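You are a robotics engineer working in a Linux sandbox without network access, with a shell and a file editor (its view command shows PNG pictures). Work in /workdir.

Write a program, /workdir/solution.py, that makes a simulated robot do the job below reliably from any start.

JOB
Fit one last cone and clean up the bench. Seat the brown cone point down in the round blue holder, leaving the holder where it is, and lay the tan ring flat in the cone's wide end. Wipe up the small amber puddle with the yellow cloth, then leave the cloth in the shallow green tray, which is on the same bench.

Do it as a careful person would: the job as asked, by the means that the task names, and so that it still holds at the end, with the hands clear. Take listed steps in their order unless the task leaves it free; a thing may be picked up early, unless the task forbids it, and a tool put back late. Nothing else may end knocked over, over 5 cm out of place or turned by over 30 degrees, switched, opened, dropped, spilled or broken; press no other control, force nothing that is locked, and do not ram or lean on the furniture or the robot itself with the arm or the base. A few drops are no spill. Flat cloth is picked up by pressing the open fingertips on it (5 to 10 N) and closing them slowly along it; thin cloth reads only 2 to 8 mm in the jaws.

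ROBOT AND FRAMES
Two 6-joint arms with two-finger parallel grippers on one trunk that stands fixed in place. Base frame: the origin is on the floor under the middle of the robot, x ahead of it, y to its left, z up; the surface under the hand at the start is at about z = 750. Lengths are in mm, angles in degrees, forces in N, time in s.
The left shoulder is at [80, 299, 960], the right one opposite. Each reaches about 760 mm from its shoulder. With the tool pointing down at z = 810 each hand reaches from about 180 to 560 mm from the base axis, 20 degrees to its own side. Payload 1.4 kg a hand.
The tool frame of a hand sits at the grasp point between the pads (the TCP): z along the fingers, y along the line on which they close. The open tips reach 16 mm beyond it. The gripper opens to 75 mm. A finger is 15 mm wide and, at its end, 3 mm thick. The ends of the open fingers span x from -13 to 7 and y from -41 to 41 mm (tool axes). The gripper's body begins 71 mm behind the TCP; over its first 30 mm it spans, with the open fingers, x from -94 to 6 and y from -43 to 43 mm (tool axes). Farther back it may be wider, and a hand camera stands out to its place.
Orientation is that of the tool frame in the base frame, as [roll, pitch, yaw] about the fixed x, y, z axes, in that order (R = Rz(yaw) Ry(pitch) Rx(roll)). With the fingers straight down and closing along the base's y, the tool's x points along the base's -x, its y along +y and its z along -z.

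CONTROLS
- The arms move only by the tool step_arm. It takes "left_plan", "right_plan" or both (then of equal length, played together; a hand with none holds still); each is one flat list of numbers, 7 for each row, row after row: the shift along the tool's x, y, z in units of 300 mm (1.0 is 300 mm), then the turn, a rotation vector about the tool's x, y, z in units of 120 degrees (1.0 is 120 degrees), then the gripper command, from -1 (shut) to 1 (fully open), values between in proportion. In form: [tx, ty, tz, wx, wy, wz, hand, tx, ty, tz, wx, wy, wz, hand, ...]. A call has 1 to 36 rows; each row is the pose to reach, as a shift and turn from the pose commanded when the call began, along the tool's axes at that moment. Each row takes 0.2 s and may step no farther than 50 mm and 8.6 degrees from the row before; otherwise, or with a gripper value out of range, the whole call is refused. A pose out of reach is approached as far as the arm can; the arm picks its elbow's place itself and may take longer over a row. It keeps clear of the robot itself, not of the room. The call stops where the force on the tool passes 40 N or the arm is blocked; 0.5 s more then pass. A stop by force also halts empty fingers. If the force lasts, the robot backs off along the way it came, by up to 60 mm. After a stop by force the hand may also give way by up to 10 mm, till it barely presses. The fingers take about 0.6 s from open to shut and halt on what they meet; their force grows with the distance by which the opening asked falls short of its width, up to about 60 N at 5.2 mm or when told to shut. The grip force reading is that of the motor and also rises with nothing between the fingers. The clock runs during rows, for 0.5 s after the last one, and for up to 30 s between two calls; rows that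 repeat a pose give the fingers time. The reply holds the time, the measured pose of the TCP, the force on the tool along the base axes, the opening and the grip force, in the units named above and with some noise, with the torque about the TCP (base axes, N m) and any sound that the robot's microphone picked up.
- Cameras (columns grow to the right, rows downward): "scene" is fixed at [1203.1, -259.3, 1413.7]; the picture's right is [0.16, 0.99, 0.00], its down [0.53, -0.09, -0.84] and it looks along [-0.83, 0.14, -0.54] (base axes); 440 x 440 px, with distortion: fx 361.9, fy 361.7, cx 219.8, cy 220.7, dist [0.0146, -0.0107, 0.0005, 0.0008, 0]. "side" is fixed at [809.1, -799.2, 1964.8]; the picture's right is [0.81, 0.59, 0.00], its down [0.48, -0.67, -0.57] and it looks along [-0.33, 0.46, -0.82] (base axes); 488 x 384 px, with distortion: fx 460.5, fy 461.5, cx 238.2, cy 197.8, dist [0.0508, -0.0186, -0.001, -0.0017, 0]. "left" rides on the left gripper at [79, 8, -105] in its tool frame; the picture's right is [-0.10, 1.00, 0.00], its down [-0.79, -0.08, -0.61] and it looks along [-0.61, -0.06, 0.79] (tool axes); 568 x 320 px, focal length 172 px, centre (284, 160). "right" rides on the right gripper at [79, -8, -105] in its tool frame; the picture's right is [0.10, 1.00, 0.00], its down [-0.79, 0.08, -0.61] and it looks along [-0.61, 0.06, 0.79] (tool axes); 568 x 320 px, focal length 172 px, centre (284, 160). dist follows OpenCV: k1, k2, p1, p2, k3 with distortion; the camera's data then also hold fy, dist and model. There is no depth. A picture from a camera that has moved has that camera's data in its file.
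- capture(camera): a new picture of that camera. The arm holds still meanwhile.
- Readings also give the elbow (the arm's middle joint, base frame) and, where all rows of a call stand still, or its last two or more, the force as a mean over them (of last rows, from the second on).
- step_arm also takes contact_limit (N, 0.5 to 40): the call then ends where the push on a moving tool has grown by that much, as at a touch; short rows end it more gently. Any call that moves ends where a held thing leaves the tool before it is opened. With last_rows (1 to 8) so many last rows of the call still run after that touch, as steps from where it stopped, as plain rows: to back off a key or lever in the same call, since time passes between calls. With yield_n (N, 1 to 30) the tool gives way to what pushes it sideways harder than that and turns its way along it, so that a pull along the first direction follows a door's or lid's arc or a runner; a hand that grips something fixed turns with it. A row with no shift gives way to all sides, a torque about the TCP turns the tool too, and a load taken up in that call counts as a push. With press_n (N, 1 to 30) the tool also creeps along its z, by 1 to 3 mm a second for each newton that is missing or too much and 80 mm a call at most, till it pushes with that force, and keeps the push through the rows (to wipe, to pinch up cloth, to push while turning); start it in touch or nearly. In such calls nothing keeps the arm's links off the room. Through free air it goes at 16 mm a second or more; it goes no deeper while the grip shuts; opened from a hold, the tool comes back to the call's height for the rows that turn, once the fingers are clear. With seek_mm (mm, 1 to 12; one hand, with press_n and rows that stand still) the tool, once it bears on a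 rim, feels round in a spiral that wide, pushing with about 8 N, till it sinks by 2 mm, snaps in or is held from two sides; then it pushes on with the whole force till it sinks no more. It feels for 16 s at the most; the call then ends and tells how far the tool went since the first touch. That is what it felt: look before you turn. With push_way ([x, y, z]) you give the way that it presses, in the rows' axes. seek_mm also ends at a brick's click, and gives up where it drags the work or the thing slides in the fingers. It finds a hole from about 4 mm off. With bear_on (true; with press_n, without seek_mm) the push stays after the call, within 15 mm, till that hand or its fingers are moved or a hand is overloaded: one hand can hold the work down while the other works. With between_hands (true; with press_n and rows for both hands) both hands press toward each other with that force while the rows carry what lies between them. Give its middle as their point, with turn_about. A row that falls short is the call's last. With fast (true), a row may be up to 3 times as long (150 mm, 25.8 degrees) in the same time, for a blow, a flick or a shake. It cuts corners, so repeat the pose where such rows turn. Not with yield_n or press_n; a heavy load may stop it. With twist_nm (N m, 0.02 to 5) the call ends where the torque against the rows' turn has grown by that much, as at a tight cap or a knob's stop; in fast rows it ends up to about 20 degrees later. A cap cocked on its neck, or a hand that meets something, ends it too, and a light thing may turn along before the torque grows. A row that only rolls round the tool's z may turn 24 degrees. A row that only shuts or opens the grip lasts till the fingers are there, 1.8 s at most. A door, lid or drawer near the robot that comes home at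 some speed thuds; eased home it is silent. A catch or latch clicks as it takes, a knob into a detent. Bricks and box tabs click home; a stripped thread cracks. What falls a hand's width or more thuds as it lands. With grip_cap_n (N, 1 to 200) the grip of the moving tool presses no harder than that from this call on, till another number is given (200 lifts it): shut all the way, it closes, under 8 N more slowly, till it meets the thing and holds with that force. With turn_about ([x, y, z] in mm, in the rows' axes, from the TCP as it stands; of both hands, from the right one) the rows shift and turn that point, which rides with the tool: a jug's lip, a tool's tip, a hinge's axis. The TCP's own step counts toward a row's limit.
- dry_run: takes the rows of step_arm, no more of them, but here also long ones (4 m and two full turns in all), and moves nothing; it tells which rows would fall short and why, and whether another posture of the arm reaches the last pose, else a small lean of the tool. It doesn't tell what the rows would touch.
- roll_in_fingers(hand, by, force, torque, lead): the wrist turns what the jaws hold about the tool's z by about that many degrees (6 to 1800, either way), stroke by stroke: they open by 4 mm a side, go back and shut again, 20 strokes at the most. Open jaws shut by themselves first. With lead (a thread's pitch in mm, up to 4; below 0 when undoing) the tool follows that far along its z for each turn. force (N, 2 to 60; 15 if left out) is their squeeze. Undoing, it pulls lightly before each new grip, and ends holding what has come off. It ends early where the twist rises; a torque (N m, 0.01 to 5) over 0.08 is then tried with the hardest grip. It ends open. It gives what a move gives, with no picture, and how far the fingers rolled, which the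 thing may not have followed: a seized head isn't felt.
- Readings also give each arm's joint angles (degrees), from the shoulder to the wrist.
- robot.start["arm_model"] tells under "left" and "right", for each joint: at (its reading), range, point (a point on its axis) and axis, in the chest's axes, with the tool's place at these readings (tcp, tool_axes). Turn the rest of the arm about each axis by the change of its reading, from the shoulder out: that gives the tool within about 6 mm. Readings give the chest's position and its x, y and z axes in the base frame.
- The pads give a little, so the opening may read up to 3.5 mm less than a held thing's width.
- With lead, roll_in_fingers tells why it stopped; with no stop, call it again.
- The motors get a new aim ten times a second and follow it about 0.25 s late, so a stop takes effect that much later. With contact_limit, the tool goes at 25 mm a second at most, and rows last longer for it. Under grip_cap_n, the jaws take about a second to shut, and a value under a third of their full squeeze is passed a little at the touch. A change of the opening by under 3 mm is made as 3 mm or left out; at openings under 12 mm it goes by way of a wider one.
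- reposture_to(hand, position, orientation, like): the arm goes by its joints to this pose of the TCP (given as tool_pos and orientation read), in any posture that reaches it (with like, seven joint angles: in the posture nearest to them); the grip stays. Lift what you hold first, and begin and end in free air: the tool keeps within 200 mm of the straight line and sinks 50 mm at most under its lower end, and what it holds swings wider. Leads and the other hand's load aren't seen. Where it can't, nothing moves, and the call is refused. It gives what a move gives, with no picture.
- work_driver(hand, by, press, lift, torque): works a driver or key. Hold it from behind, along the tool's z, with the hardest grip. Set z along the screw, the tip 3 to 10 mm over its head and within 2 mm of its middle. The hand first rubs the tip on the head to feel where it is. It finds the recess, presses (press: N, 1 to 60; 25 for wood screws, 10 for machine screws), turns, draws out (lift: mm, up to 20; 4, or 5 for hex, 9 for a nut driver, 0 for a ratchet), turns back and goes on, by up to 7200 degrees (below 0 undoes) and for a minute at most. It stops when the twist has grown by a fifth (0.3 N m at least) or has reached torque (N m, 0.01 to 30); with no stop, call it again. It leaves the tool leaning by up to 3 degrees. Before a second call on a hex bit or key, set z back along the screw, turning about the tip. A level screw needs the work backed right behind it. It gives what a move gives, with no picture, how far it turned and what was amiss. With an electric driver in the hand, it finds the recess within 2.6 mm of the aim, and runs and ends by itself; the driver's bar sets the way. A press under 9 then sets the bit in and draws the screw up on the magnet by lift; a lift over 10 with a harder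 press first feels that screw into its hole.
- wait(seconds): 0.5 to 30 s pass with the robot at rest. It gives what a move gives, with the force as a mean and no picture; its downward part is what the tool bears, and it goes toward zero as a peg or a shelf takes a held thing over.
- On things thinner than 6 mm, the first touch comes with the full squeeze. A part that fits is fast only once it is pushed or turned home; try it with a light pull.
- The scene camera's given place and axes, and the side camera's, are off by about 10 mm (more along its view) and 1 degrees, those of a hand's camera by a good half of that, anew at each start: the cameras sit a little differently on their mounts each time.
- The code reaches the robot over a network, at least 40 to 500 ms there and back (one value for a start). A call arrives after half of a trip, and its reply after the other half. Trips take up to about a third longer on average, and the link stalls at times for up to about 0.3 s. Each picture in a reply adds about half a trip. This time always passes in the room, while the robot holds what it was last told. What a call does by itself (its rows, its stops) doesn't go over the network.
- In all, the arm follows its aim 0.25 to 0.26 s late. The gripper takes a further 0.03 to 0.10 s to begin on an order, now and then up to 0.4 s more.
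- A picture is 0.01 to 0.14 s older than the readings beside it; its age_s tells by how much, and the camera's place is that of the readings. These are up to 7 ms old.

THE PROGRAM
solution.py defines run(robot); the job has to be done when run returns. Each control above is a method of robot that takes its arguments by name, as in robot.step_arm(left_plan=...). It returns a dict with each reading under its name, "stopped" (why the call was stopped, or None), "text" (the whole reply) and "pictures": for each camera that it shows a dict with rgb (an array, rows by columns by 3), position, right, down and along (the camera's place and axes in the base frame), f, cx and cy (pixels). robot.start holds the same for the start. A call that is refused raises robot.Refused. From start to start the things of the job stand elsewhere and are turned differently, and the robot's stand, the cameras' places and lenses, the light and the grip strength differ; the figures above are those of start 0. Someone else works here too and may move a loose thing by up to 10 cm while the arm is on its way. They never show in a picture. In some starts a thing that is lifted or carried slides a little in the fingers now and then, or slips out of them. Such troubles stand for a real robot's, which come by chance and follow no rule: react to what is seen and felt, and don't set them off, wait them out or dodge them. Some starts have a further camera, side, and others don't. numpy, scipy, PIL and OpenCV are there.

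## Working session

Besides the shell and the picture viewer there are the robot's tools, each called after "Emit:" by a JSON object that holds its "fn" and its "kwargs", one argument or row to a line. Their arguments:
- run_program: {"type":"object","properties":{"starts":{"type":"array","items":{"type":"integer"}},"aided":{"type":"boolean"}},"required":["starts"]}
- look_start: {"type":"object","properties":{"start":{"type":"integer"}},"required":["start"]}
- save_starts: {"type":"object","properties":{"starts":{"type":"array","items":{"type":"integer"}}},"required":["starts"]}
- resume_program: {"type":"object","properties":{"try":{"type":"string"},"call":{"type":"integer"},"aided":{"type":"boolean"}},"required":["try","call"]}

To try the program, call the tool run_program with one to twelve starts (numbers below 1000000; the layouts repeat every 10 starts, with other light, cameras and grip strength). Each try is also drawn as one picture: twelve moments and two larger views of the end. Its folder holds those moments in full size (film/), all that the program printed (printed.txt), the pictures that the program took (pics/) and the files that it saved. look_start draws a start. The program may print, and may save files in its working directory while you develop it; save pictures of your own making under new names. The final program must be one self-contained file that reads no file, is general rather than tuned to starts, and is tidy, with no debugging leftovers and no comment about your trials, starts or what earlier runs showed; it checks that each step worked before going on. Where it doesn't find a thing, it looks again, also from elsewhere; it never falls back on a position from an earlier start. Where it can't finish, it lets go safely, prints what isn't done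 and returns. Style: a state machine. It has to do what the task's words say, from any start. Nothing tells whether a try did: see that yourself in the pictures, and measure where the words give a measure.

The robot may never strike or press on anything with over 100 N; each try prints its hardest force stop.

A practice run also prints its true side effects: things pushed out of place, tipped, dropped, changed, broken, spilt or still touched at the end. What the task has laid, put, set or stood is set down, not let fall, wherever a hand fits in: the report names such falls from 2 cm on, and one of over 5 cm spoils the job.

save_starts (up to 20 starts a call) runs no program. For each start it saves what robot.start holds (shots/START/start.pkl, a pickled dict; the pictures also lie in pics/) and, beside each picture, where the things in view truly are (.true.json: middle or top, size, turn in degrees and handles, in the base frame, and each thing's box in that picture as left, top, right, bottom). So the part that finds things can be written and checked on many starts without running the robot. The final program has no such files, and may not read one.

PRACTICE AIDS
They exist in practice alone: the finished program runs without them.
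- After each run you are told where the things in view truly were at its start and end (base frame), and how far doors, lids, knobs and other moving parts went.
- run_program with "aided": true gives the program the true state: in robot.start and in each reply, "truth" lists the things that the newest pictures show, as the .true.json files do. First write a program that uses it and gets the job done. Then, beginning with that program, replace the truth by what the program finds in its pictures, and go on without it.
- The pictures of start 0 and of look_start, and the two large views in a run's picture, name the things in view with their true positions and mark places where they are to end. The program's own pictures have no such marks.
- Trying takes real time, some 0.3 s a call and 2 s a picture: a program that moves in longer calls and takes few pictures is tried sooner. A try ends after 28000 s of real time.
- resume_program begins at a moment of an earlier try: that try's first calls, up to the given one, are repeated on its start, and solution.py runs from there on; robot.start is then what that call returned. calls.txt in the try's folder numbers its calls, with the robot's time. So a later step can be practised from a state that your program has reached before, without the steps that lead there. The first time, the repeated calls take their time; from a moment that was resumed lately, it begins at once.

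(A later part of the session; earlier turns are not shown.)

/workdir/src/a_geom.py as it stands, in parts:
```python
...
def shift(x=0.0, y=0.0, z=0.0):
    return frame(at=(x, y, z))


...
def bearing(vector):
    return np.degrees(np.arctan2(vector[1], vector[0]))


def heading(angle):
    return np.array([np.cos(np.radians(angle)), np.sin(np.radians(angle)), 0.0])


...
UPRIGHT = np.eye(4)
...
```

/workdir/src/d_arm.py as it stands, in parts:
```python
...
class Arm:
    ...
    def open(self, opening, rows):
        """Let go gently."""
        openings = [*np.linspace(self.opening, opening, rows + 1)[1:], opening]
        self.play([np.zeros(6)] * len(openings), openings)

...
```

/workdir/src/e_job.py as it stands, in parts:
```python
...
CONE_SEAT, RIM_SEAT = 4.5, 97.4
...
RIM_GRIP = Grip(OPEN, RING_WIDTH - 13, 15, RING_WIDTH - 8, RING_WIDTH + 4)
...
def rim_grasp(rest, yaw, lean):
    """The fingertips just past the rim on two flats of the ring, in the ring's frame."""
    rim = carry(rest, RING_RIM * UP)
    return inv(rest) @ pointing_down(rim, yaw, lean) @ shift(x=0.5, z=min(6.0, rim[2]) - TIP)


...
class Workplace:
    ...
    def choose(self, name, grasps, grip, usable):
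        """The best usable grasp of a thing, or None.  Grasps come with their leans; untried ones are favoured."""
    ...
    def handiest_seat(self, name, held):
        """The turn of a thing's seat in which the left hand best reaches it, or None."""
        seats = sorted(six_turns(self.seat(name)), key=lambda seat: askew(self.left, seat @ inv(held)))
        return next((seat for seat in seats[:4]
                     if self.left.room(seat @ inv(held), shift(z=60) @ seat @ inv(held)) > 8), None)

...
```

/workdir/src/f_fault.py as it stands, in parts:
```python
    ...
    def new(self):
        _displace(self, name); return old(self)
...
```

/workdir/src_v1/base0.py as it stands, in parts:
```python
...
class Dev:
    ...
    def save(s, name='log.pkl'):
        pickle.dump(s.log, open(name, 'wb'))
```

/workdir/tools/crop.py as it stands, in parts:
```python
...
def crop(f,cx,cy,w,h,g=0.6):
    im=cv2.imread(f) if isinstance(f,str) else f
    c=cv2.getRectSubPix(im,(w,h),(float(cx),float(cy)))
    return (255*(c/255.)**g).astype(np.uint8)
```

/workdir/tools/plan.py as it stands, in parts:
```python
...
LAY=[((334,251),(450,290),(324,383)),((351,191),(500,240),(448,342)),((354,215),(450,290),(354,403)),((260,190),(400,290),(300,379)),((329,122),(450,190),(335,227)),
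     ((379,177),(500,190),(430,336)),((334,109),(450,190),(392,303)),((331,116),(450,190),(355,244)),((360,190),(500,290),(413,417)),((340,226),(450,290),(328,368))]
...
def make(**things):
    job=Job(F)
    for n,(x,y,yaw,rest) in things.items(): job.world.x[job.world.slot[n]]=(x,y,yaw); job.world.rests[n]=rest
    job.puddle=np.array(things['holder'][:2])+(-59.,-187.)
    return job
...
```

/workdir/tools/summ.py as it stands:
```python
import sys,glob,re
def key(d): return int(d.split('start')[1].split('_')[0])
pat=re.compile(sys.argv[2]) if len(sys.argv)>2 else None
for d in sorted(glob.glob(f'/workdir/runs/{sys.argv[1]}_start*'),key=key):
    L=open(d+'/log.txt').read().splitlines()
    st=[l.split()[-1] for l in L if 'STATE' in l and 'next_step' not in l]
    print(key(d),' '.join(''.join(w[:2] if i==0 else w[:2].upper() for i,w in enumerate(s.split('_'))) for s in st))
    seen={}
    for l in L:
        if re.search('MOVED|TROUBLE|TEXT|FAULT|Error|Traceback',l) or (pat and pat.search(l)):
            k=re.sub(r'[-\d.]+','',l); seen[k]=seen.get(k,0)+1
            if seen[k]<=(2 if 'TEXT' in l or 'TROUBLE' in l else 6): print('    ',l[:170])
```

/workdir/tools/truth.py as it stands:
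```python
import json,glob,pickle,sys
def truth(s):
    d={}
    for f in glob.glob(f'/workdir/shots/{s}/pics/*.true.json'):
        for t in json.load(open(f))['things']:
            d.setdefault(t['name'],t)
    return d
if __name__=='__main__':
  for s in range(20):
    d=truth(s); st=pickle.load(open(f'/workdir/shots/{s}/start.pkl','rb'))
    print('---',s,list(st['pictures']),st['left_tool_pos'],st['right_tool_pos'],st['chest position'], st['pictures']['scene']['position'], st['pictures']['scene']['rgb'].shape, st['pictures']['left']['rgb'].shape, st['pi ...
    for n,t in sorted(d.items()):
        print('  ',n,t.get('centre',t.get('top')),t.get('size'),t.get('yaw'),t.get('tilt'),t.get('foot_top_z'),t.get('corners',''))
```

Emit:
{"fn": "run_program", "kwargs": {
  "starts": [14002,14015,15005,15006,6001,7003,8004,9007],
  "aided": true
}}

```text
start 14002: the program ran to its end; ended at 139 s after 82 calls; force stops 0; side effects: none; picture: runs/022_start14002/film.png
truly, at the start (base frame, mm): brown cone middle [354.0, 215.0, 799.0], turned 0.0 degrees; blue cone holder top [450.0, 290.0, 755.0], turned -90.0 degrees; tan ring middle [354.0, 403.0, 758.0], turned 1.0 degrees; yellow wiping cloth middle [608.0, 50.0, 751.0], its own corners [[503.0, 148.0, 751.0], [507.0, -49.0, 751.0], [706.0, -45.0, 751.0], [701.0, 152.0, 752.0]], 100% lying open; green packing tray middle [406.0, -289.0, 775.0], turned 99.0 degrees; cone holder middle [450.0, 290.0, 776.0], turned -90.0 degrees; glue bottle middle [570.0, 450.0, 804.0], turned -80.0 degrees; glue bottle cap middle [710.0, 455.0, 845.0], turned -100.0 degrees
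truly, at the end (base frame, mm): brown cone middle [450.0, 290.0, 804.0], turned 30.0 degrees; blue cone holder top [450.0, 290.0, 755.0], turned -90.0 degrees; tan ring middle [451.0, 290.0, 845.0], turned 30.0 degrees; yellow wiping cloth middle [608.0, 50.0, 751.0], its own corners [[503.0, 148.0, 751.0], [507.0, -49.0, 751.0], [706.0, -45.0, 751.0], [701.0, 152.0, 752.0]], 100% lying open; green packing tray middle [406.0, -289.0, 775.0], turned 99.0 degrees; cone holder middle [450.0, 290.0, 776.0], turned -90.0 degrees; glue bottle middle [570.0, 450.0, 804.0], turned -80.0 degrees
lay_ring: the ring slipped out
The job is done.

start 14015: the program ran to its end; ended at 160 s after 83 calls; force stops 0; side effects: none; picture: runs/022_start14015/film.png
truly, at the start (base frame, mm): brown cone middle [379.0, 177.0, 799.0], turned -106.0 degrees; blue cone holder top [500.0, 190.0, 755.0], turned -90.0 degrees; tan ring middle [430.0, 336.0, 758.0], turned -58.0 degrees; yellow wiping cloth middle [658.0, -50.0, 751.0], its own corners [[553.0, 48.0, 751.0], [557.0, -149.0, 751.0], [756.0, -145.0, 751.0], [751.0, 52.0, 752.0]], 100% lying open; green packing tray middle [468.0, -343.0, 775.0], turned 11.0 degrees; cone holder middle [500.0, 190.0, 776.0], turned -90.0 degrees; glue bottle middle [620.0, 350.0, 804.0], turned -80.0 degrees
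truly, at the end (base frame, mm): brown cone middle [501.0, 190.0, 804.0], turned -90.0 degrees; blue cone holder top [501.0, 190.0, 755.0], turned -90.0 degrees; tan ring middle [501.0, 190.0, 845.0], turned -150.0 degrees; yellow wiping cloth middle [658.0, -50.0, 751.0], its own corners [[553.0, 48.0, 751.0], [557.0, -149.0, 751.0], [756.0, -145.0, 751.0], [751.0, 52.0, 752.0]], 100% lying open; green packing tray middle [468.0, -343.0, 775.0], turned 11.0 degrees; cone holder middle [501.0, 190.0, 776.0], turned -90.0 degrees; glue bottle middle [620.0, 350.0, 804.0], turned -80.0 degrees
lay_ring: the ring slipped out
The job is done.

start 15005: the program ran to its end; ended at 182 s after 108 calls; force stops 0; side effects: none; picture: runs/022_start15005/film.png
truly, at the start (base frame, mm): brown cone middle [379.0, 177.0, 799.0], turned -106.0 degrees; blue cone holder top [500.0, 190.0, 755.0], turned -90.0 degrees; tan ring middle [430.0, 336.0, 758.0], turned -57.0 degrees; yellow wiping cloth middle [658.0, -50.0, 751.0], its own corners [[553.0, 48.0, 751.0], [557.0, -149.0, 751.0], [756.0, -145.0, 751.0], [751.0, 52.0, 752.0]], 100% lying open; green packing tray middle [468.0, -343.0, 775.0], turned 11.0 degrees; cone holder middle [500.0, 190.0, 776.0], turned -90.0 degrees; glue bottle middle [620.0, 350.0, 804.0], turned -80.0 degrees
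truly, at the end (base frame, mm): brown cone middle [501.0, 191.0, 804.0], turned -89.0 degrees; blue cone holder top [501.0, 191.0, 755.0], turned -89.0 degrees; tan ring middle [501.0, 190.0, 845.0], turned -149.0 degrees; yellow wiping cloth middle [658.0, -50.0, 751.0], its own corners [[553.0, 48.0, 751.0], [557.0, -149.0, 751.0], [756.0, -145.0, 751.0], [751.0, 52.0, 752.0]], 100% lying open; green packing tray middle [468.0, -343.0, 775.0], turned 11.0 degrees; cone holder middle [501.0, 191.0, 776.0], turned -89.0 degrees; glue bottle middle [620.0, 350.0, 804.0], turned -80.0 degrees
lay_ring: the ring slipped out
The job is done.

start 15006: the program ran to its end; ended at 229 s after 112 calls; force stops 0; side effects: none; picture: runs/022_start15006/film.png
truly, at the start (base frame, mm): brown cone middle [334.0, 109.0, 799.0], turned -73.0 degrees; blue cone holder top [450.0, 190.0, 755.0], turned -90.0 degrees; tan ring middle [392.0, 303.0, 758.0], turned 39.0 degrees; yellow wiping cloth middle [608.0, -50.0, 751.0], its own corners [[503.0, 48.0, 751.0], [507.0, -149.0, 751.0], [706.0, -145.0, 751.0], [701.0, 52.0, 752.0]], 100% lying open; green packing tray middle [383.0, -397.0, 775.0], turned 6.0 degrees; cone holder middle [450.0, 190.0, 776.0], turned -90.0 degrees; glue bottle middle [570.0, 350.0, 804.0], turned -80.0 degrees
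truly, at the end (base frame, mm): brown cone middle [471.0, 164.0, 804.0], turned -94.0 degrees; blue cone holder top [471.0, 164.0, 755.0], turned -94.0 degrees; tan ring middle [438.0, 224.0, 758.0], turned 150.0 degrees; yellow wiping cloth middle [608.0, -50.0, 751.0], its own corners [[503.0, 48.0, 751.0], [507.0, -149.0, 751.0], [706.0, -145.0, 751.0], [701.0, 52.0, 752.0]], 100% lying open; green packing tray middle [383.0, -397.0, 775.0], turned 6.0 degrees; cone holder middle [471.0, 164.0, 776.0], turned -94.0 degrees; glue bottle middle [570.0, 350.0, 804.0], turned -80.0 degrees
lay_ring: the ring slipped out
draw_ring: the left hand can't reach [347. 368. 900.]
draw_ring: the left hand can't reach [347. 368. 900.]
draw_ring: the left hand can't reach [347. 368. 900.]
draw_ring: the left hand can't reach [347. 368. 900.]
Not done: the ring is not lying in the cone

start 6001: the program ran to its end; ended at 128 s after 62 calls; force stops 0; side effects: none; picture: runs/022_start6001/film.png
truly, at the start (base frame, mm): brown cone middle [351.0, 191.0, 799.0], turned 154.0 degrees; blue cone holder top [500.0, 240.0, 755.0], turned -90.0 degrees; tan ring middle [448.0, 342.0, 758.0], turned -174.0 degrees; yellow wiping cloth middle [658.0, 0.0, 751.0], its own corners [[553.0, 98.0, 751.0], [557.0, -99.0, 751.0], [756.0, -95.0, 751.0], [751.0, 102.0, 752.0]], 100% lying open; green packing tray middle [413.0, -237.0, 775.0], turned 0.0 degrees; cone holder middle [500.0, 240.0, 776.0], turned -90.0 degrees
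truly, at the end (base frame, mm): brown cone middle [351.0, 191.0, 799.0], turned 154.0 degrees; blue cone holder top [500.0, 240.0, 755.0], turned -90.0 degrees; tan ring middle [448.0, 342.0, 758.0], turned -174.0 degrees; yellow wiping cloth middle [415.0, -263.0, 768.0], its own corners [[427.0, -204.0, 760.0], [346.0, -265.0, 755.0], [452.0, -248.0, 755.0], [491.0, -244.0, 755.0]], 27% lying open; green packing tray middle [413.0, -237.0, 775.0], turned 0.0 degrees; cone holder middle [500.0, 240.0, 776.0], turned -90.0 degrees; glue bottle middle [620.0, 400.0, 804.0], turned -80.0 degrees
truly, parts that move: bench scale tare button slides from 0 (shut) to 2 (open) mm: -0 at the start, -0 to -0 on the way, -0 at the end
Not done: the cone is not seated in the holder; the ring is not lying in the cone

start 7003: the program ran to its end; ended at 98 s after 49 calls; force stops 0; side effects: none; picture: runs/022_start7003/film.png
truly, at the start (base frame, mm): brown cone middle [260.0, 190.0, 799.0], turned -90.0 degrees; blue cone holder top [400.0, 290.0, 755.0], turned -90.0 degrees; tan ring middle [300.0, 379.0, 758.0], turned 39.0 degrees; yellow wiping cloth middle [558.0, 50.0, 751.0], its own corners [[453.0, 148.0, 751.0], [457.0, -49.0, 751.0], [656.0, -45.0, 751.0], [651.0, 152.0, 752.0]], 100% lying open; green packing tray middle [372.0, -301.0, 775.0], turned 29.0 degrees; cone holder middle [400.0, 290.0, 776.0], turned -90.0 degrees; glue bottle middle [520.0, 450.0, 804.0], turned -80.0 degrees; glue bottle cap middle [660.0, 455.0, 845.0], turned -100.0 degrees; bench scale tare button middle [614.0, -205.0, 769.0], slid to -0.0 (shut 0.0, open 2.0)
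truly, at the end (base frame, mm): brown cone middle [260.0, 190.0, 799.0], turned -90.0 degrees; blue cone holder top [400.0, 290.0, 755.0], turned -90.0 degrees; tan ring middle [300.0, 379.0, 758.0], turned 39.0 degrees; yellow wiping cloth middle [358.0, -277.0, 766.0], its own corners [[389.0, -270.0, 755.0], [329.0, -347.0, 755.0], [400.0, -348.0, 755.0], [412.0, -236.0, 755.0]], 31% lying open; green packing tray middle [372.0, -301.0, 775.0], turned 29.0 degrees; cone holder middle [400.0, 290.0, 776.0], turned -90.0 degrees; glue bottle middle [520.0, 450.0, 804.0], turned -80.0 degrees; bench scale tare button middle [614.0, -205.0, 769.0], slid to -0.0 (shut 0.0, open 2.0); glue bottle cap middle [660.0, 455.0, 845.0], turned -100.0 degrees
truly, parts that move: bench scale tare button slides from 0 (shut) to 2 (open) mm: -0 at the start, -0 to -0 on the way, -0 at the end
wipe: there is no room to wipe
wipe: there is no room to wipe
wipe: there is no room to wipe
wipe: there is no room to wipe
wipe: there is no room to wipe
wipe: there is no room to wipe
wipe: there is no room to wipe
wipe: there is no room to wipe
Not done: the cone is not seated in the holder; the ring is not lying in the cone; the puddle is not wiped up

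start 8004: the program ran to its end; ended at 137 s after 65 calls; force stops 0; side effects: none; picture: runs/022_start8004/film.png
truly, at the start (base frame, mm): brown cone middle [329.0, 122.0, 799.0], turned 6.0 degrees; blue cone holder top [450.0, 190.0, 755.0], turned -90.0 degrees; tan ring middle [335.0, 227.0, 758.0], turned -113.0 degrees; yellow wiping cloth middle [608.0, -50.0, 751.0], its own corners [[503.0, 48.0, 751.0], [507.0, -149.0, 751.0], [706.0, -145.0, 751.0], [701.0, 52.0, 752.0]], 100% lying open; green packing tray middle [385.0, -405.0, 775.0], turned 84.0 degrees; cone holder middle [450.0, 190.0, 776.0], turned -90.0 degrees; glue bottle middle [570.0, 350.0, 804.0], turned -80.0 degrees
truly, at the end (base frame, mm): brown cone middle [303.0, 138.0, 768.0], turned 25.0 degrees; blue cone holder top [450.0, 190.0, 755.0], turned -90.0 degrees; tan ring middle [335.0, 227.0, 758.0], turned -113.0 degrees; yellow wiping cloth middle [337.0, -381.0, 769.0], its own corners [[382.0, -386.0, 756.0], [288.0, -314.0, 755.0], [304.0, -397.0, 755.0], [366.0, -416.0, 760.0]], 18% lying open; green packing tray middle [385.0, -405.0, 775.0], turned 84.0 degrees; cone holder middle [450.0, 190.0, 776.0], turned -90.0 degrees; glue bottle middle [570.0, 350.0, 804.0], turned -80.0 degrees
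truly, parts that move: bench scale tare button slides from 0 (shut) to 2 (open) mm: -0 at the start, -0 to -0 on the way, -0 at the end
wipe: there is no room to wipe
wipe: there is no room to wipe
wipe: there is no room to wipe
wipe: there is no room to wipe
wipe: there is no room to wipe
wipe: there is no room to wipe
wipe: there is no room to wipe
wipe: there is no room to wipe
stow_cloth: the cloth slipped out
Not done: the cone is not seated in the holder; the ring is not lying in the cone; the puddle is not wiped up

start 9007: the program ran to its end; ended at 192 s after 117 calls; force stops 0; side effects: none; picture: runs/022_start9007/film.png
truly, at the start (base frame, mm): brown cone middle [331.0, 116.0, 799.0], turned -161.0 degrees; blue cone holder top [450.0, 190.0, 755.0], turned -90.0 degrees; tan ring middle [355.0, 244.0, 758.0], turned 157.0 degrees; yellow wiping cloth middle [608.0, -50.0, 751.0], its own corners [[503.0, 48.0, 751.0], [507.0, -149.0, 751.0], [706.0, -145.0, 751.0], [701.0, 52.0, 752.0]], 100% lying open; green packing tray middle [389.0, -353.0, 775.0], turned 36.0 degrees; cone holder middle [450.0, 190.0, 776.0], turned -90.0 degrees; glue bottle middle [570.0, 350.0, 804.0], turned -80.0 degrees
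truly, at the end (base frame, mm): brown cone middle [450.0, 190.0, 804.0], turned -150.0 degrees; blue cone holder top [450.0, 190.0, 755.0], turned -90.0 degrees; tan ring middle [450.0, 189.0, 846.0], turned 150.0 degrees; yellow wiping cloth middle [362.0, -347.0, 768.0], its own corners [[419.0, -401.0, 755.0], [362.0, -344.0, 755.0], [318.0, -363.0, 755.0], [402.0, -408.0, 755.0]], 24% lying open; green packing tray middle [389.0, -353.0, 775.0], turned 36.0 degrees; cone holder middle [450.0, 190.0, 776.0], turned -90.0 degrees; glue bottle middle [570.0, 350.0, 804.0], turned -80.0 degrees
truly, parts that move: bench scale tare button slides from 0 (shut) to 2 (open) mm: -0 at the start, -0 to -0 on the way, -0 at the end
take_cone: the cone has moved
take_ring: the ring is no longer where it was
stow_cloth: the tray has moved
stow_cloth: the tray has moved
The job is done.
```

```bash
cd /workdir; python3 tools/summ.py 022 'laid|drop '
```

```text
6001 be taCL drCL taCL wi chWI stCL chCL wi
     [21 49] FAULT 6 drop
7003 be taCL drCL taCL wi re wi re wi re wi re wi re wi re wi re wi re stCL chCL wi
     [37 68] TROUBLE there is no room to wipe
     [37 68] TROUBLE there is no room to wipe
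8004 be taCL drCL taCL wi re wi re wi re wi re wi re wi re wi re wi re stCL re taCL stCL chCL wi
     [35 66] TROUBLE there is no room to wipe
     [35 66] TROUBLE there is no room to wipe
     [35 66] FAULT 8 drop
     [39 79] TROUBLE the cloth slipped out
9007 be taCO re taCO seCO chCO taRI re fiRI taRI laRI chRI taCL drCL taCL wi chWI stCL re stCL re stCL chCL co chRI wi
     [0 0] MOVED? ring [13.5 -8.2 -0.8] 0.87 0.8
     [0 0] MOVED? ring [-15.5 -4.9 -1.2] 0.92 0.84
     [1 4] FAULT 9 cone
     [4 9] MOVED? cone [26.8 80.5 19.1] 0.9 0.87
     [4 9] TROUBLE the cone has moved
     [18 28] FAULT 9 holder
     [19 28] MOVED? holder [7.8 -36.0 10.3] 0.95 0.9
     [27 41] FAULT 9 ring
     [30 43] TROUBLE the ring is no longer where it was
     [47 65] drop 2
     [54 75] laid 0.98 0.95 79 [-0.9 0.4 0.8 -1.3 -0.2 -0.4]
     [95 160] FAULT 9 tray
     [97 165] MOVED? tray [-11.8 0.2 -2.9] 0.76 0.65
     [98 165] MOVED? tray [-8.4 2.8 -2.6] 0.81 0.76
     [100 167] TROUBLE the tray has moved
     [103 171] MOVED? tray [-19.1 -13.4 -0.3] 0.97 0.78
     [103 171] TROUBLE the tray has moved
     [115 188] laid 0.98 0.94 79 [-0.4 0.2 1.2 -1.1 -0.4 -0.5]
14002 be taCO seCO chCO taRI laRI re fiRI chRI liRI puBA fiRI taRI laRI chRI wi
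     [38 61] FAULT 14 drop
     [43 71] TROUBLE the ring slipped out
     [47 75] laid 0.78 0.91 50 [11.6 13.1 -5.4 40.2 36.6 -25.7]
     [74 125] drop 9.22
     [81 136] laid 0.99 0.94 93 [1.0 -1.5 -0.4 -0.5 0.6 0.1]
14015 be taCO seCO chCO taRI laRI re fiRI chRI liRI puBA fiRI taRI laRI chRI wi
     [40 72] FAULT 14 drop
     [44 83] TROUBLE the ring slipped out
     [48 89] laid 0.66 0.76 39 [10.3 1.7 -9.4 -20.3 0.4 18.7]
     [76 145] drop 9.22
     [82 155] laid 0.98 0.93 95 [-0.6 0.9 0.8 0.3 -0.2 -0.2]
15005 be taCO seCO chCO taRI laRI re fiRI taRI drRI fiRI taRI drRI fiRI taRI drRI fiRI taRI laRI chRI wi
     [38 57] FAULT 15 drop
     [40 62]    TEXT heard: thud
     [42 67] TROUBLE the ring slipped out
     [101 169] drop 6.91
     [107 178] laid 0.99 0.93 90 [-0.9 0.5 0.9 0.5 -0.0 0.0]
15006 be taCO seCO chCO taRI laRI re fiRI taRI drRI fiRI taRI drRI fiRI taRI drRI fiRI taRI drRI fiRI taRI drRI fiRI taRI drRI re taRI drRI re taRI drRI re taRI drRI re wi
     [38 64] FAULT 15 drop
     [40 71]    TEXT heard: thud
     [42 77] TROUBLE the ring slipped out
     [85 165] MOVED? ring [-4.9 6.7 -0.1] 0.92 0.84
     [105 215]    TEXT left hand out of reach, approached as far as the arm can: row 3 (row 3: the arm would meet the robot's body; short by 4.0 mm and 0.0 degrees)
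     [108 217] TROUBLE the left hand can't reach [347. 368. 900.]
     [109 217] TROUBLE the left hand can't reach [347. 368. 900.]
```

View /workdir/runs/022_start15006/film.png

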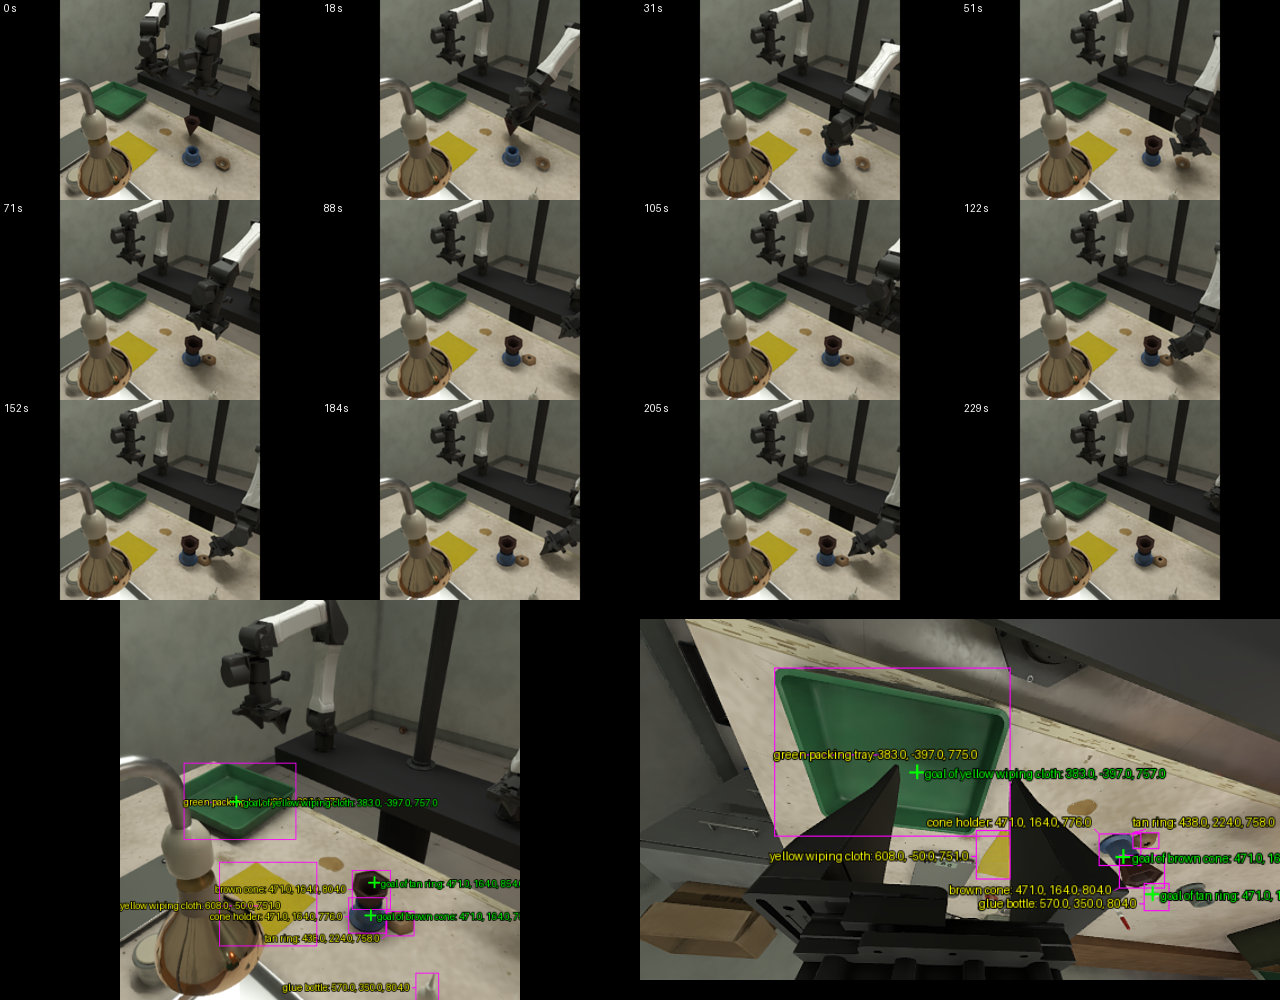

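```bash
cd /workdir; for r in 15005 15006; do echo == $r; grep -E "STATE draw|move left|anew left ring|survey left" runs/022_start$r/log.txt | awk -F'[][ ]' '$2>=42' | cut -c1-190 | head -48; done
```

```text
== 15005
[42 67] move left [505.1 183.2 901.4] off [1.0 0.7 0.9 0.1 -0.4 0.5] F [-4.8 1.2 -0.9] w 45 el 74.5
[43 67] anew left ring 1 0.87 0.83
[43 67] anew left ring -1 0.86 0.85
[43 67] survey left holder:0.98/0.56[508.2 180.8 90.1] cone:0.99/0.86[507.9 181.5 90.6] ring:0.87/0.43[466.1 242.8 -75.5]
[43 67] STATE draw_ring
[45 70] move left [406.8 324.7 900.0] off [-1.1 -0.3 -2.9 0.2 0.7 -0.4] F [6.5 3.1 0.1] w 75 el 109.7
[46 70] survey left holder:0.90/0.65[508.2 180.9 90.1] cone:0.93/0.59[507.9 181.4 90.6] ring:0.85/0.84[466.2 242.9 -75.7]
[49 80] move left [449.0 262.6 791.9] off [1.9 -0.5 2.2 -0.2 -0.2 -0.3] F [-1.7 -0.4 0.9] w 0 el 115
[50 81] move left [449.0 262.6 791.9] off [1.5 0.1 0.3 -0.1 -0.3 0.1] F [0.1 0.4 0.9] w 0 el 115.5
[51 83] move left [455.5 253.2 775.5] off [-3.6 4.0 5.4 0.2 0.7 1.0] F [-4.5 2.2 8.8] w 0 el 115.4
[53 89] move left [381.0 293.7 800.1] off [-10.1 -1.1 0.4 -0.2 1.5 -0.1] F [4.1 1.2 -3.6] w 0 el 130.8
[54 90] move left [335.1 349.6 900.0] off [1.0 2.1 1.0 0.3 0.0 0.3] F [1.5 -1.0 -2.1] w 0 el 119.8
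[55 92] move left [389.2 279.6 917.6] off [0.2 -0.8 1.2 -0.5 -0.7 -0.1] F [-3.7 -0.2 -1.1] w 74.4 el 108.3
[56 92] anew left ring 1 0.81 0.79
[56 92] anew left ring -1 0.82 0.71
[56 92] survey left holder:0.93/0.59[508.2 180.9 90.1] ring:0.81/0.82[471.5 236.7 -72.4]
[56 92] STATE draw_ring
[58 95] move left [413.3 319.4 900.0] off [0.7 0.6 -0.4 0.3 0.4 -0.0] F [3.2 0.8 0.0] w 74.4 el 108.1
[59 95] survey left holder:0.89/0.63[508.2 180.8 90.1] cone:0.97/0.62[507.8 181.6 90.5] ring:0.87/0.83[471.6 236.7 -72.7]
[62 105] move left [454.8 256.7 791.9] off [1.8 -0.3 3.0 0.0 -0.4 -0.1] F [-0.2 -0.1 0.8] w 0 el 113.8
[63 106] move left [454.8 256.7 791.9] off [-3.2 -0.6 -2.6 0.1 0.2 0.1] F [-3.4 -0.5 0.5] w 0 el 114.8
[64 107] move left [454.8 256.7 791.9] off [-0.4 0.6 0.6 0.1 0.2 0.0] F [-3.5 -1.0 0.9] w 0 el 113.8
[65 110] move left [461.1 247.2 775.5] off [-2.8 4.8 5.2 0.0 1.1 0.9] F [-5.7 3.0 10.5] w 0 el 112.9
[67 115] move left [387.5 289.6 800.1] off [-8.5 1.5 -1.5 0.2 1.5 0.1] F [4.2 -0.4 -3.6] w 0 el 129
[68 116] move left [343.8 347.9 900.0] off [-1.1 -0.9 2.3 -0.0 -0.1 0.1] F [-0.1 -1.1 -2.0] w 0 el 118.8
[69 118] move left [395.6 275.4 917.6] off [0.3 0.6 -0.3 -0.5 -0.5 -0.0] F [-4.4 0.7 -1.6] w 74.7 el 106.6
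[70 118] anew left ring 1 0.8 0.76
[70 118] anew left ring -1 0.78 0.67
[70 118] survey left holder:0.95/0.59[508.3 180.8 90.1] cone:0.95/0.32[507.8 181.5 90.5] ring:0.80/0.82[474.9 240.1 -78.4]
[70 118] STATE draw_ring
[72 121] move left [415.9 322.1 900.0] off [-0.8 1.5 0.2 0.3 0.5 0.3] F [-2.3 -1.9 0.1] w 74.7 el 107.6
[73 121] survey left holder:0.89/0.63[508.3 180.9 90.1] cone:0.97/0.61[507.8 181.5 90.5] ring:0.83/0.83[474.9 240.2 -78.9]
[76 131] move left [457.8 259.9 791.9] off [4.6 0.2 4.3 -0.0 -0.8 -0.2] F [0.7 0.5 0.9] w 0 el 112.5
[77 132] move left [457.8 259.9 791.9] off [-4.1 -0.5 -2.5 -0.0 0.7 0.3] F [-0.5 0.8 1.0] w 0 el 113.9
[78 133] move left [457.8 259.9 791.9] off [-0.1 -0.3 -0.8 0.1 0.2 0.1] F [-2.0 -0.7 1.8] w 0 el 113
[79 136] move left [464.2 250.5 775.5] off [-1.2 2.5 -1.7 0.6 0.1 0.2] F [-3.5 -1.7 3.1] w 0 el 112.9
[81 141] move left [389.6 290.6 800.1] off [-0.8 0.9 3.3 -0.2 -0.8 -0.0] F [3.3 0.2 -2.2] w 0 el 128.7
[82 142] move left [349.8 347.9 900.0] off [0.4 -0.7 0.2 0.1 -0.2 -0.2] F [0.8 -0.6 -2.0] w 0 el 119.7
[83 144] move left [397.8 276.5 917.6] off [0.8 -0.1 2.7 -0.3 -0.5 -0.1] F [0.6 1.0 -0.4] w 75 el 105.4
[84 144] anew left ring 1 0.84 0.82
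[84 144] anew left ring -1 0.81 0.71
[84 144] survey left holder:0.94/0.62[508.4 180.9 90.1] cone:0.95/0.36[507.9 181.5 90.5] ring:0.84/0.84[406.6 265.6 -85.1]
[86 148] move left [376.4 244.5 900.0] off [0.7 0.1 -1.6 0.0 0.4 -0.1] F [3.3 -0.3 0.3] w 75 el 114.2
[87 148] survey left holder:0.95/0.67[508.5 181.1 90.1] cone:0.99/0.75[507.9 181.6 90.5] ring:0.90/0.84[406.7 265.8 -85.2]
[88 150] move left [396.7 258.9 807.7] off [-1.9 0.4 2.0 0.3 -0.3 0.3] F [-0.8 -0.7 1.7] w 75 el 122.2
[89 152] move left [396.7 258.9 807.7] off [-0.6 -0.3 -2.0 0.3 0.2 0.0] F [-3.0 0.3 1.0] w 75 el 121.7
[90 152] survey left holder:0.90/0.76[508.7 181.3 90.1] cone:0.98/0.53[507.9 181.7 90.5] ring:0.90/0.85[406.5 266.1 -85.1]
[91 154] move left [404.0 264.3 773.9] off [2.5 0.5 1.1 -0.3 -0.2 0.0] F [-0.8 -0.3 1.2] w 75 el 121.9
== 15006
[42 77] move left [446.8 189.3 901.4] off [0.6 0.1 -0.2 -0.0 -0.1 0.3] F [-8.3 2.3 -1.6] w 45.1 el 92.8
[43 77] anew left ring 1 0.85 0.67
[43 77] anew left ring -1 0.89 0.87
[43 77] survey left holder:0.99/0.57[450.8 187.6 150.3] cone:0.99/0.81[449.7 187.8 150.4] ring*:0.89/0.44[406.1 247.9 150.5]
[43 77] STATE draw_ring
[45 81] move left [347.9 330.7 900.0] off [-0.5 3.0 -3.3 0.1 1.0 -0.1] F [1.2 -0.1 -1.0] w 74.9 el 120.2
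[46 81] survey left holder:0.92/0.68[450.6 187.4 150.3] cone:0.98/0.59[449.5 187.8 150.3] ring*:0.90/0.88[406.1 247.7 150.4]
[49 92] move left [389.3 268.1 791.9] off [2.3 -4.4 6.0 0.0 -0.9 -0.1] F [1.7 2.0 0.3] w 0 el 129.8
[50 93] move left [389.3 268.1 791.9] off [-1.0 1.8 -0.7 0.2 -0.0 -0.0] F [-2.5 -1.6 1.1] w 0 el 129.8
[51 95] move left [395.6 258.6 775.5] off [-2.7 3.5 2.5 0.1 1.0 0.6] F [-4.9 2.5 8.4] w 0 el 129.1
[53 101] move left [323.3 303.6 800.1] off [-2.4 -0.8 3.1 -0.2 -0.1 -0.3] F [-0.4 -1.3 -3.5] w 0 el 141
[54 103] move left [283.8 359.3 900.0] off [-1.9 -0.9 -2.7 -0.1 -0.1 -0.1] F [-1.0 -3.0 -2.9] w 0 el 128.7
[55 105] move left [331.4 289.4 917.6] off [1.2 -0.4 1.1 -0.3 -0.5 0.1] F [-4.0 1.1 -2.7] w 74.9 el 120
[56 105] anew left ring 1 0.86 0.69
[56 105] anew left ring -1 0.93 0.91
[56 105] survey left holder:0.95/0.61[450.6 187.3 150.3] ring*:0.93/0.87[411.3 242.5 152.5]
[56 105] STATE draw_ring
[58 108] move left [354.1 326.2 900.0] off [1.5 1.9 3.1 0.5 0.2 0.2] F [-3.2 -2.9 -0.4] w 74.9 el 119.1
[59 108] survey left holder:0.91/0.66[450.6 187.2 150.3] cone:0.97/0.66[449.4 187.9 150.3] ring*:0.93/0.85[411.4 242.5 152.5]
[62 119] move left [395.0 263.2 791.9] off [-1.4 -0.8 0.5 -0.2 -0.2 -0.4] F [-1.0 -0.4 1.6] w 0 el 128.5
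[63 122] move left [401.2 253.6 775.5] off [-6.3 3.3 3.2 -0.1 1.5 0.7] F [-5.0 2.6 9.9] w 0 el 128
[65 127] move left [329.8 300.2 800.1] off [-3.3 -0.5 0.9 -0.1 0.6 0.3] F [0.8 -0.4 -2.5] w 0 el 139.7
[66 129] move left [290.1 357.2 900.0] off [-0.9 0.0 0.5 0.1 0.1 -0.1] F [1.4 -0.7 -3.2] w 0 el 126.9
[67 131] move left [337.7 285.9 917.6] off [1.4 -0.4 1.1 -0.4 -0.5 -0.1] F [-3.2 0.3 -0.9] w 74.9 el 118.7
[68 131] anew left ring 1 0.88 0.71
[68 131] anew left ring -1 0.94 0.92
[68 131] survey left holder:0.95/0.59NO ring*:0.94/0.88[417.8 236.2 152.6]
[68 131] STATE draw_ring
[70 135] move left [331.5 333.7 900.0] off [1.9 3.3 1.0 0.3 -0.2 0.1] F [0.3 0.6 1.6] w 74.9 el 130.1
[71 135] survey left holder:0.88/0.67[451.2 186.7 150.4] cone:0.97/0.65[449.6 188.0 150.1] ring*:0.93/0.86[416.5 238.9 152.5]
[74 146] move left [395.3 260.8 789.4] off [-0.9 -2.7 2.0 0.0 -0.1 0.0] F [-1.4 0.7 1.4] w 0.6 el 138.1
[75 148] move left [395.3 260.8 789.4] off [-2.0 -0.9 -1.3 0.1 0.3 0.1] F [-3.0 -1.0 0.5] w 0.6 el 138
[76 149] move left [395.3 260.8 789.4] off [0.6 1.7 0.2 -0.1 -0.0 0.4] F [-2.6 -1.4 0.3] w 0.6 el 137.6
[77 152] move left [404.1 250.6 774.5] off [-4.4 3.5 1.0 0.2 0.9 0.4] F [-4.7 3.9 7.2] w 1 el 136.9
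[79 157] move left [329.6 299.5 796.8] off [2.0 -0.1 3.7 -0.7 -1.3 -0.4] F [3.3 1.4 -2.2] w 0.6 el 147.9
[80 159] move left [277.5 361.9 900.0] off [-1.1 -0.2 -1.8 0.0 0.2 -0.0] F [1.4 -0.8 -2.4] w 0.6 el 134
[81 161] move left [341.4 284.4 917.6] off [1.6 -2.5 1.6 -0.4 -0.6 0.3] F [-2.6 1.3 -1.6] w 74.9 el 117.9
[82 161] anew left ring 1 0.88 0.72
[82 161] anew left ring -1 0.94 0.92
[82 161] survey left holder:0.96/0.59NO ring*:0.94/0.86[424.4 231.2 153.1]
[82 161] STATE draw_ring
[84 165] move left [301.0 349.2 900.0] off [0.9 4.2 2.2 0.5 0.4 -0.1] F [-0.5 -0.1 -0.2] w 74.9 el 136.9
[85 165] survey left holder:0.87/0.68[452.0 186.8 150.2] cone:0.92/0.57[449.8 188.9 150.1] ring*:0.92/0.84[419.9 238.7 152.8]
[88 176] move left [394.5 261.6 786.0] off [1.0 -1.6 1.7 -0.1 -0.1 -0.0] F [-2.3 -0.1 1.5] w 0 el 146.7
[89 178] move left [394.5 261.6 786.0] off [0.8 0.4 0.9 -0.0 -0.1 0.2] F [-0.7 -1.3 1.8] w 0 el 146.7
[90 180] move left [405.5 250.9 773.2] off [-9.0 2.5 -5.3 0.2 2.1 0.7] F [-4.4 2.0 6.9] w 0 el 145.8
[92 186] move left [328.0 301.3 792.4] off [6.5 -0.1 6.1 -0.6 -2.8 -0.7] F [2.6 -0.9 -4.8] w 0 el 155.8
[93 187] move left [265.5 366.9 900.0] off [-1.3 0.0 0.6 -1.0 -0.6 0.1] F [1.9 0.6 -2.3] w 0 el 138.6
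```

```bash
cd /workdir; cat /tmp/t4.py; cat tools/plan.py; ls runs/022_start15005/pics | head -50
```

```text
import sys; sys.path.insert(0,'/workdir/tools')
from plan import *
import collections,time
rng=np.random.default_rng(int(sys.argv[2])); C=collections.Counter(); bad=[]
for k in range(60):
    c,h,r=map(np.array,LAY[k%10]); mode=sys.argv[1]
    if mode=='cone':
        while True:
            p=c+(h-c)*rng.uniform(0,.85)+rng.uniform(40,75)*heading(rng.uniform(0,360))[:2]; yaw=rng.uniform(0,360)
            pts=carry(standing(*p,yaw)@ON_ITS_SIDE,np.concatenate([polygon(40.6*t,99*t) for t in np.linspace(0,1,9)]))
            if clearance(pts,'holder',standing(*h,30))>0 and clearance(pts,'ring',standing(*r,0))>0 and p[0]>235: break
        job=make(holder=(*h,30,UPRIGHT),cone=(*p,yaw,ON_ITS_SIDE),ring=(*r,0,UPRIGHT)); res=attempt(job,'take_cone')
    elif mode=='ring':
        while True:
            p=r+(h-r)*rng.uniform(0,1)+rng.uniform(0,80)*heading(rng.uniform(0,360))[:2]; yaw=rng.uniform(0,60)
            if norm(p-h)>62 and p[0]>235: break
        job=make(holder=(*h,30,UPRIGHT),cone=(*h,30,shift(z=CONE_SEAT)),ring=(*p,yaw,UPRIGHT)); res=attempt(job,'take_ring')
    C[res]+=1
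    if res=='NO': bad.append(f"({p[0]:.0f},{p[1]:.0f} y{yaw:.0f} d{norm(p-h):.0f} b{bearing(p-h):.0f})")
print(mode,dict(C),' '.join(bad))
"""Offline planning tests on a nominal robot."""
import sys; sys.path.insert(0,'/workdir/tools')
from replay import *
LAY=[((334,251),(450,290),(324,383)),((351,191),(500,240),(448,342)),((354,215),(450,290),(354,403)),((260,190),(400,290),(300,379)),((329,122),(450,190),(335,227)),
     ((379,177),(500,190),(430,336)),((334,109),(450,190),(392,303)),((331,116),(450,190),(355,244)),((360,190),(500,290),(413,417)),((340,226),(450,290),(328,368))]
class Got(Exception): pass
F=Fake('017_start124',0); G=load(None,True,F); globals().update({k:v for k,v in G.items() if not k.startswith('__')})
def keeps_clear(arm,*goals):
    for g in goals:
        j=arm.chain.solve(shift(x=-10)@g)[0]
        if j[2]>151-1.6*max(0,abs(j[0])-38)*(j[0]*(1 if arm.hand=='left' else -1)>0): return False
    return True
Arm.keeps_clear=keeps_clear
def fetch(self,name,grasp,grip,stops): raise Got(grasp)
Workplace.fetch=fetch; Job.park=lambda *a:None
def make(**things):
    job=Job(F)
    for n,(x,y,yaw,rest) in things.items(): job.world.x[job.world.slot[n]]=(x,y,yaw); job.world.rests[n]=rest
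    job.puddle=np.array(things['holder'][:2])+(-59.,-187.)
    return job
def attempt(job,state):
    st=getattr(job,state)
    try:
        while True: name=st.__name__; st=st()
    except Got as g: return name
    except Trouble as t: return 'NO'
def _travel(*a,**k): raise Got()
Arm.travel=_travel
000_left.json
000_left.png
000_right.json
000_right.png
000_scene.json
000_scene.png
000_side.json
000_side.png
005_left.json
005_left.png
007_left.json
007_left.png
012_left.json
012_left.png
017_left.json
017_left.png
020_left.json
020_left.png
027_left.json
027_left.png
031_left.json
031_left.png
033_left.json
033_left.png
042_left.json
042_left.png
047_left.json
047_left.png
054_left.json
054_left.png
058_left.json
058_left.png
071_left.json
071_left.png
075_left.json
075_left.png
089_left.json
089_left.png
093_left.json
093_left.png
107_left.json
107_left.png
110_left.json
110_left.png
113_left.json
113_left.png
117_left.json
117_left.png
122_left.json
122_left.png
```

```bash
cd /workdir; python3 -c "
from PIL import Image
a=Image.open('runs/022_start15005/pics/054_left.png').crop((150,40,420,260)).resize((675,550),Image.LANCZOS)
b=Image.open('runs/022_start15006/pics/054_left.png') if __import__('os').path.exists('runs/022_start15006/pics/054_left.png') else None
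import glob
f=sorted(glob.glob('runs/022_start15006/pics/*left.png'))[10]
b=Image.open(f).crop((150,40,420,260)).resize((675,550),Image.LANCZOS)
c=Image.new('RGB',(1350,550)); c.paste(a,(0,0)); c.paste(b,(675,0)); c.save('view/a.png')"
```

```text
(no output)
```

View /workdir/view/a.png

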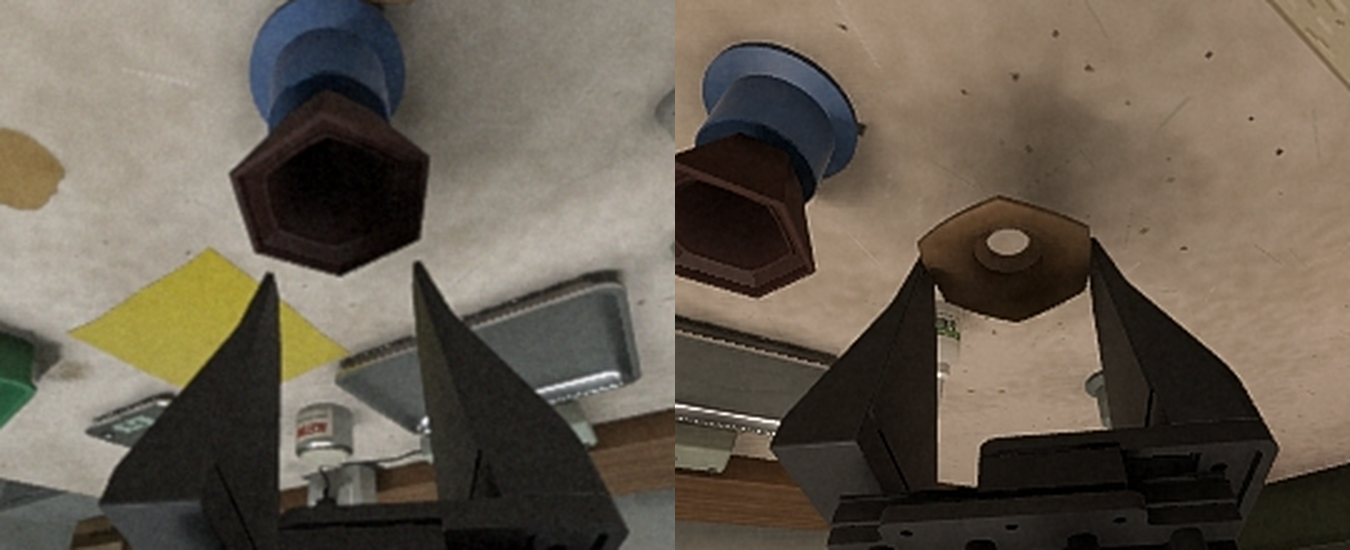

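```bash
cd /workdir; cat > /tmp/t7.py <<'E'
import sys; sys.path.insert(0,'/workdir/tools')
from plan import *
import collections,time
rng=np.random.default_rng(int(sys.argv[1])); C=collections.Counter(); bad=[]
for k in range(60):
    c,h,r=map(np.array,LAY[k%10])
    b=bearing(r-h)+rng.uniform(-90,90); d=rng.uniform(66,95)
    p=h+d*heading(b)[:2]; yaw=rng.uniform(0,60)
    job=make(holder=(*h,30,UPRIGHT),cone=(*h,30,shift(z=CONE_SEAT)),ring=(*p,yaw,UPRIGHT))
    def tryit(yaws,leans,usable,rolls=(0,)):
        gr=[(rim_grasp(UPRIGHT,y,l),l) for y in yaws for l in leans]
        return job.choose('ring',gr,RIM_GRIP,usable) is not None
    seat=lambda _,g: job.handiest_seat('ring',inv(g)) is not None
    res='a' if tryit(range(0,360,60),(15,25,5,35),seat) else 'b' if tryit(range(0,360,60),(45,),seat) else 'c' if tryit(range(0,360,60),(-10,5,15,25,35,45,55),lambda *_:True) else 'd' if tryit([y+e for y in range(0,360,60) for e in (-15,15)],(-10,5,15,25,35,45,55),lambda *_:True) else 'e' if tryit(range(30,360,60),(-10,5,15,25,35,45,55),lambda *_:True) else 'NO'
    C[res]+=1
    if res=='NO': bad.append(f"({p[0]:.0f},{p[1]:.0f} y{yaw:.0f} d{d:.0f} b{bearing(p-h):.0f})")
print(dict(C),' '.join(bad))
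E
for s in 1 2; do python3 /tmp/t7.py $s & done; wait; nproc
```

```text
{'a': 17, 'b': 19, 'd': 10, 'c': 11, 'NO': 2, 'e': 1} (574,233 y55 d86 b30) (565,275 y25 d74 b28)
{'c': 11, 'NO': 5, 'a': 14, 'b': 23, 'e': 1, 'd': 6} (560,297 y44 d83 b44) (381,287 y6 d69 b-178) (545,289 y50 d67 b47) (560,335 y1 d75 b37) (563,285 y22 d77 b36)
2
```

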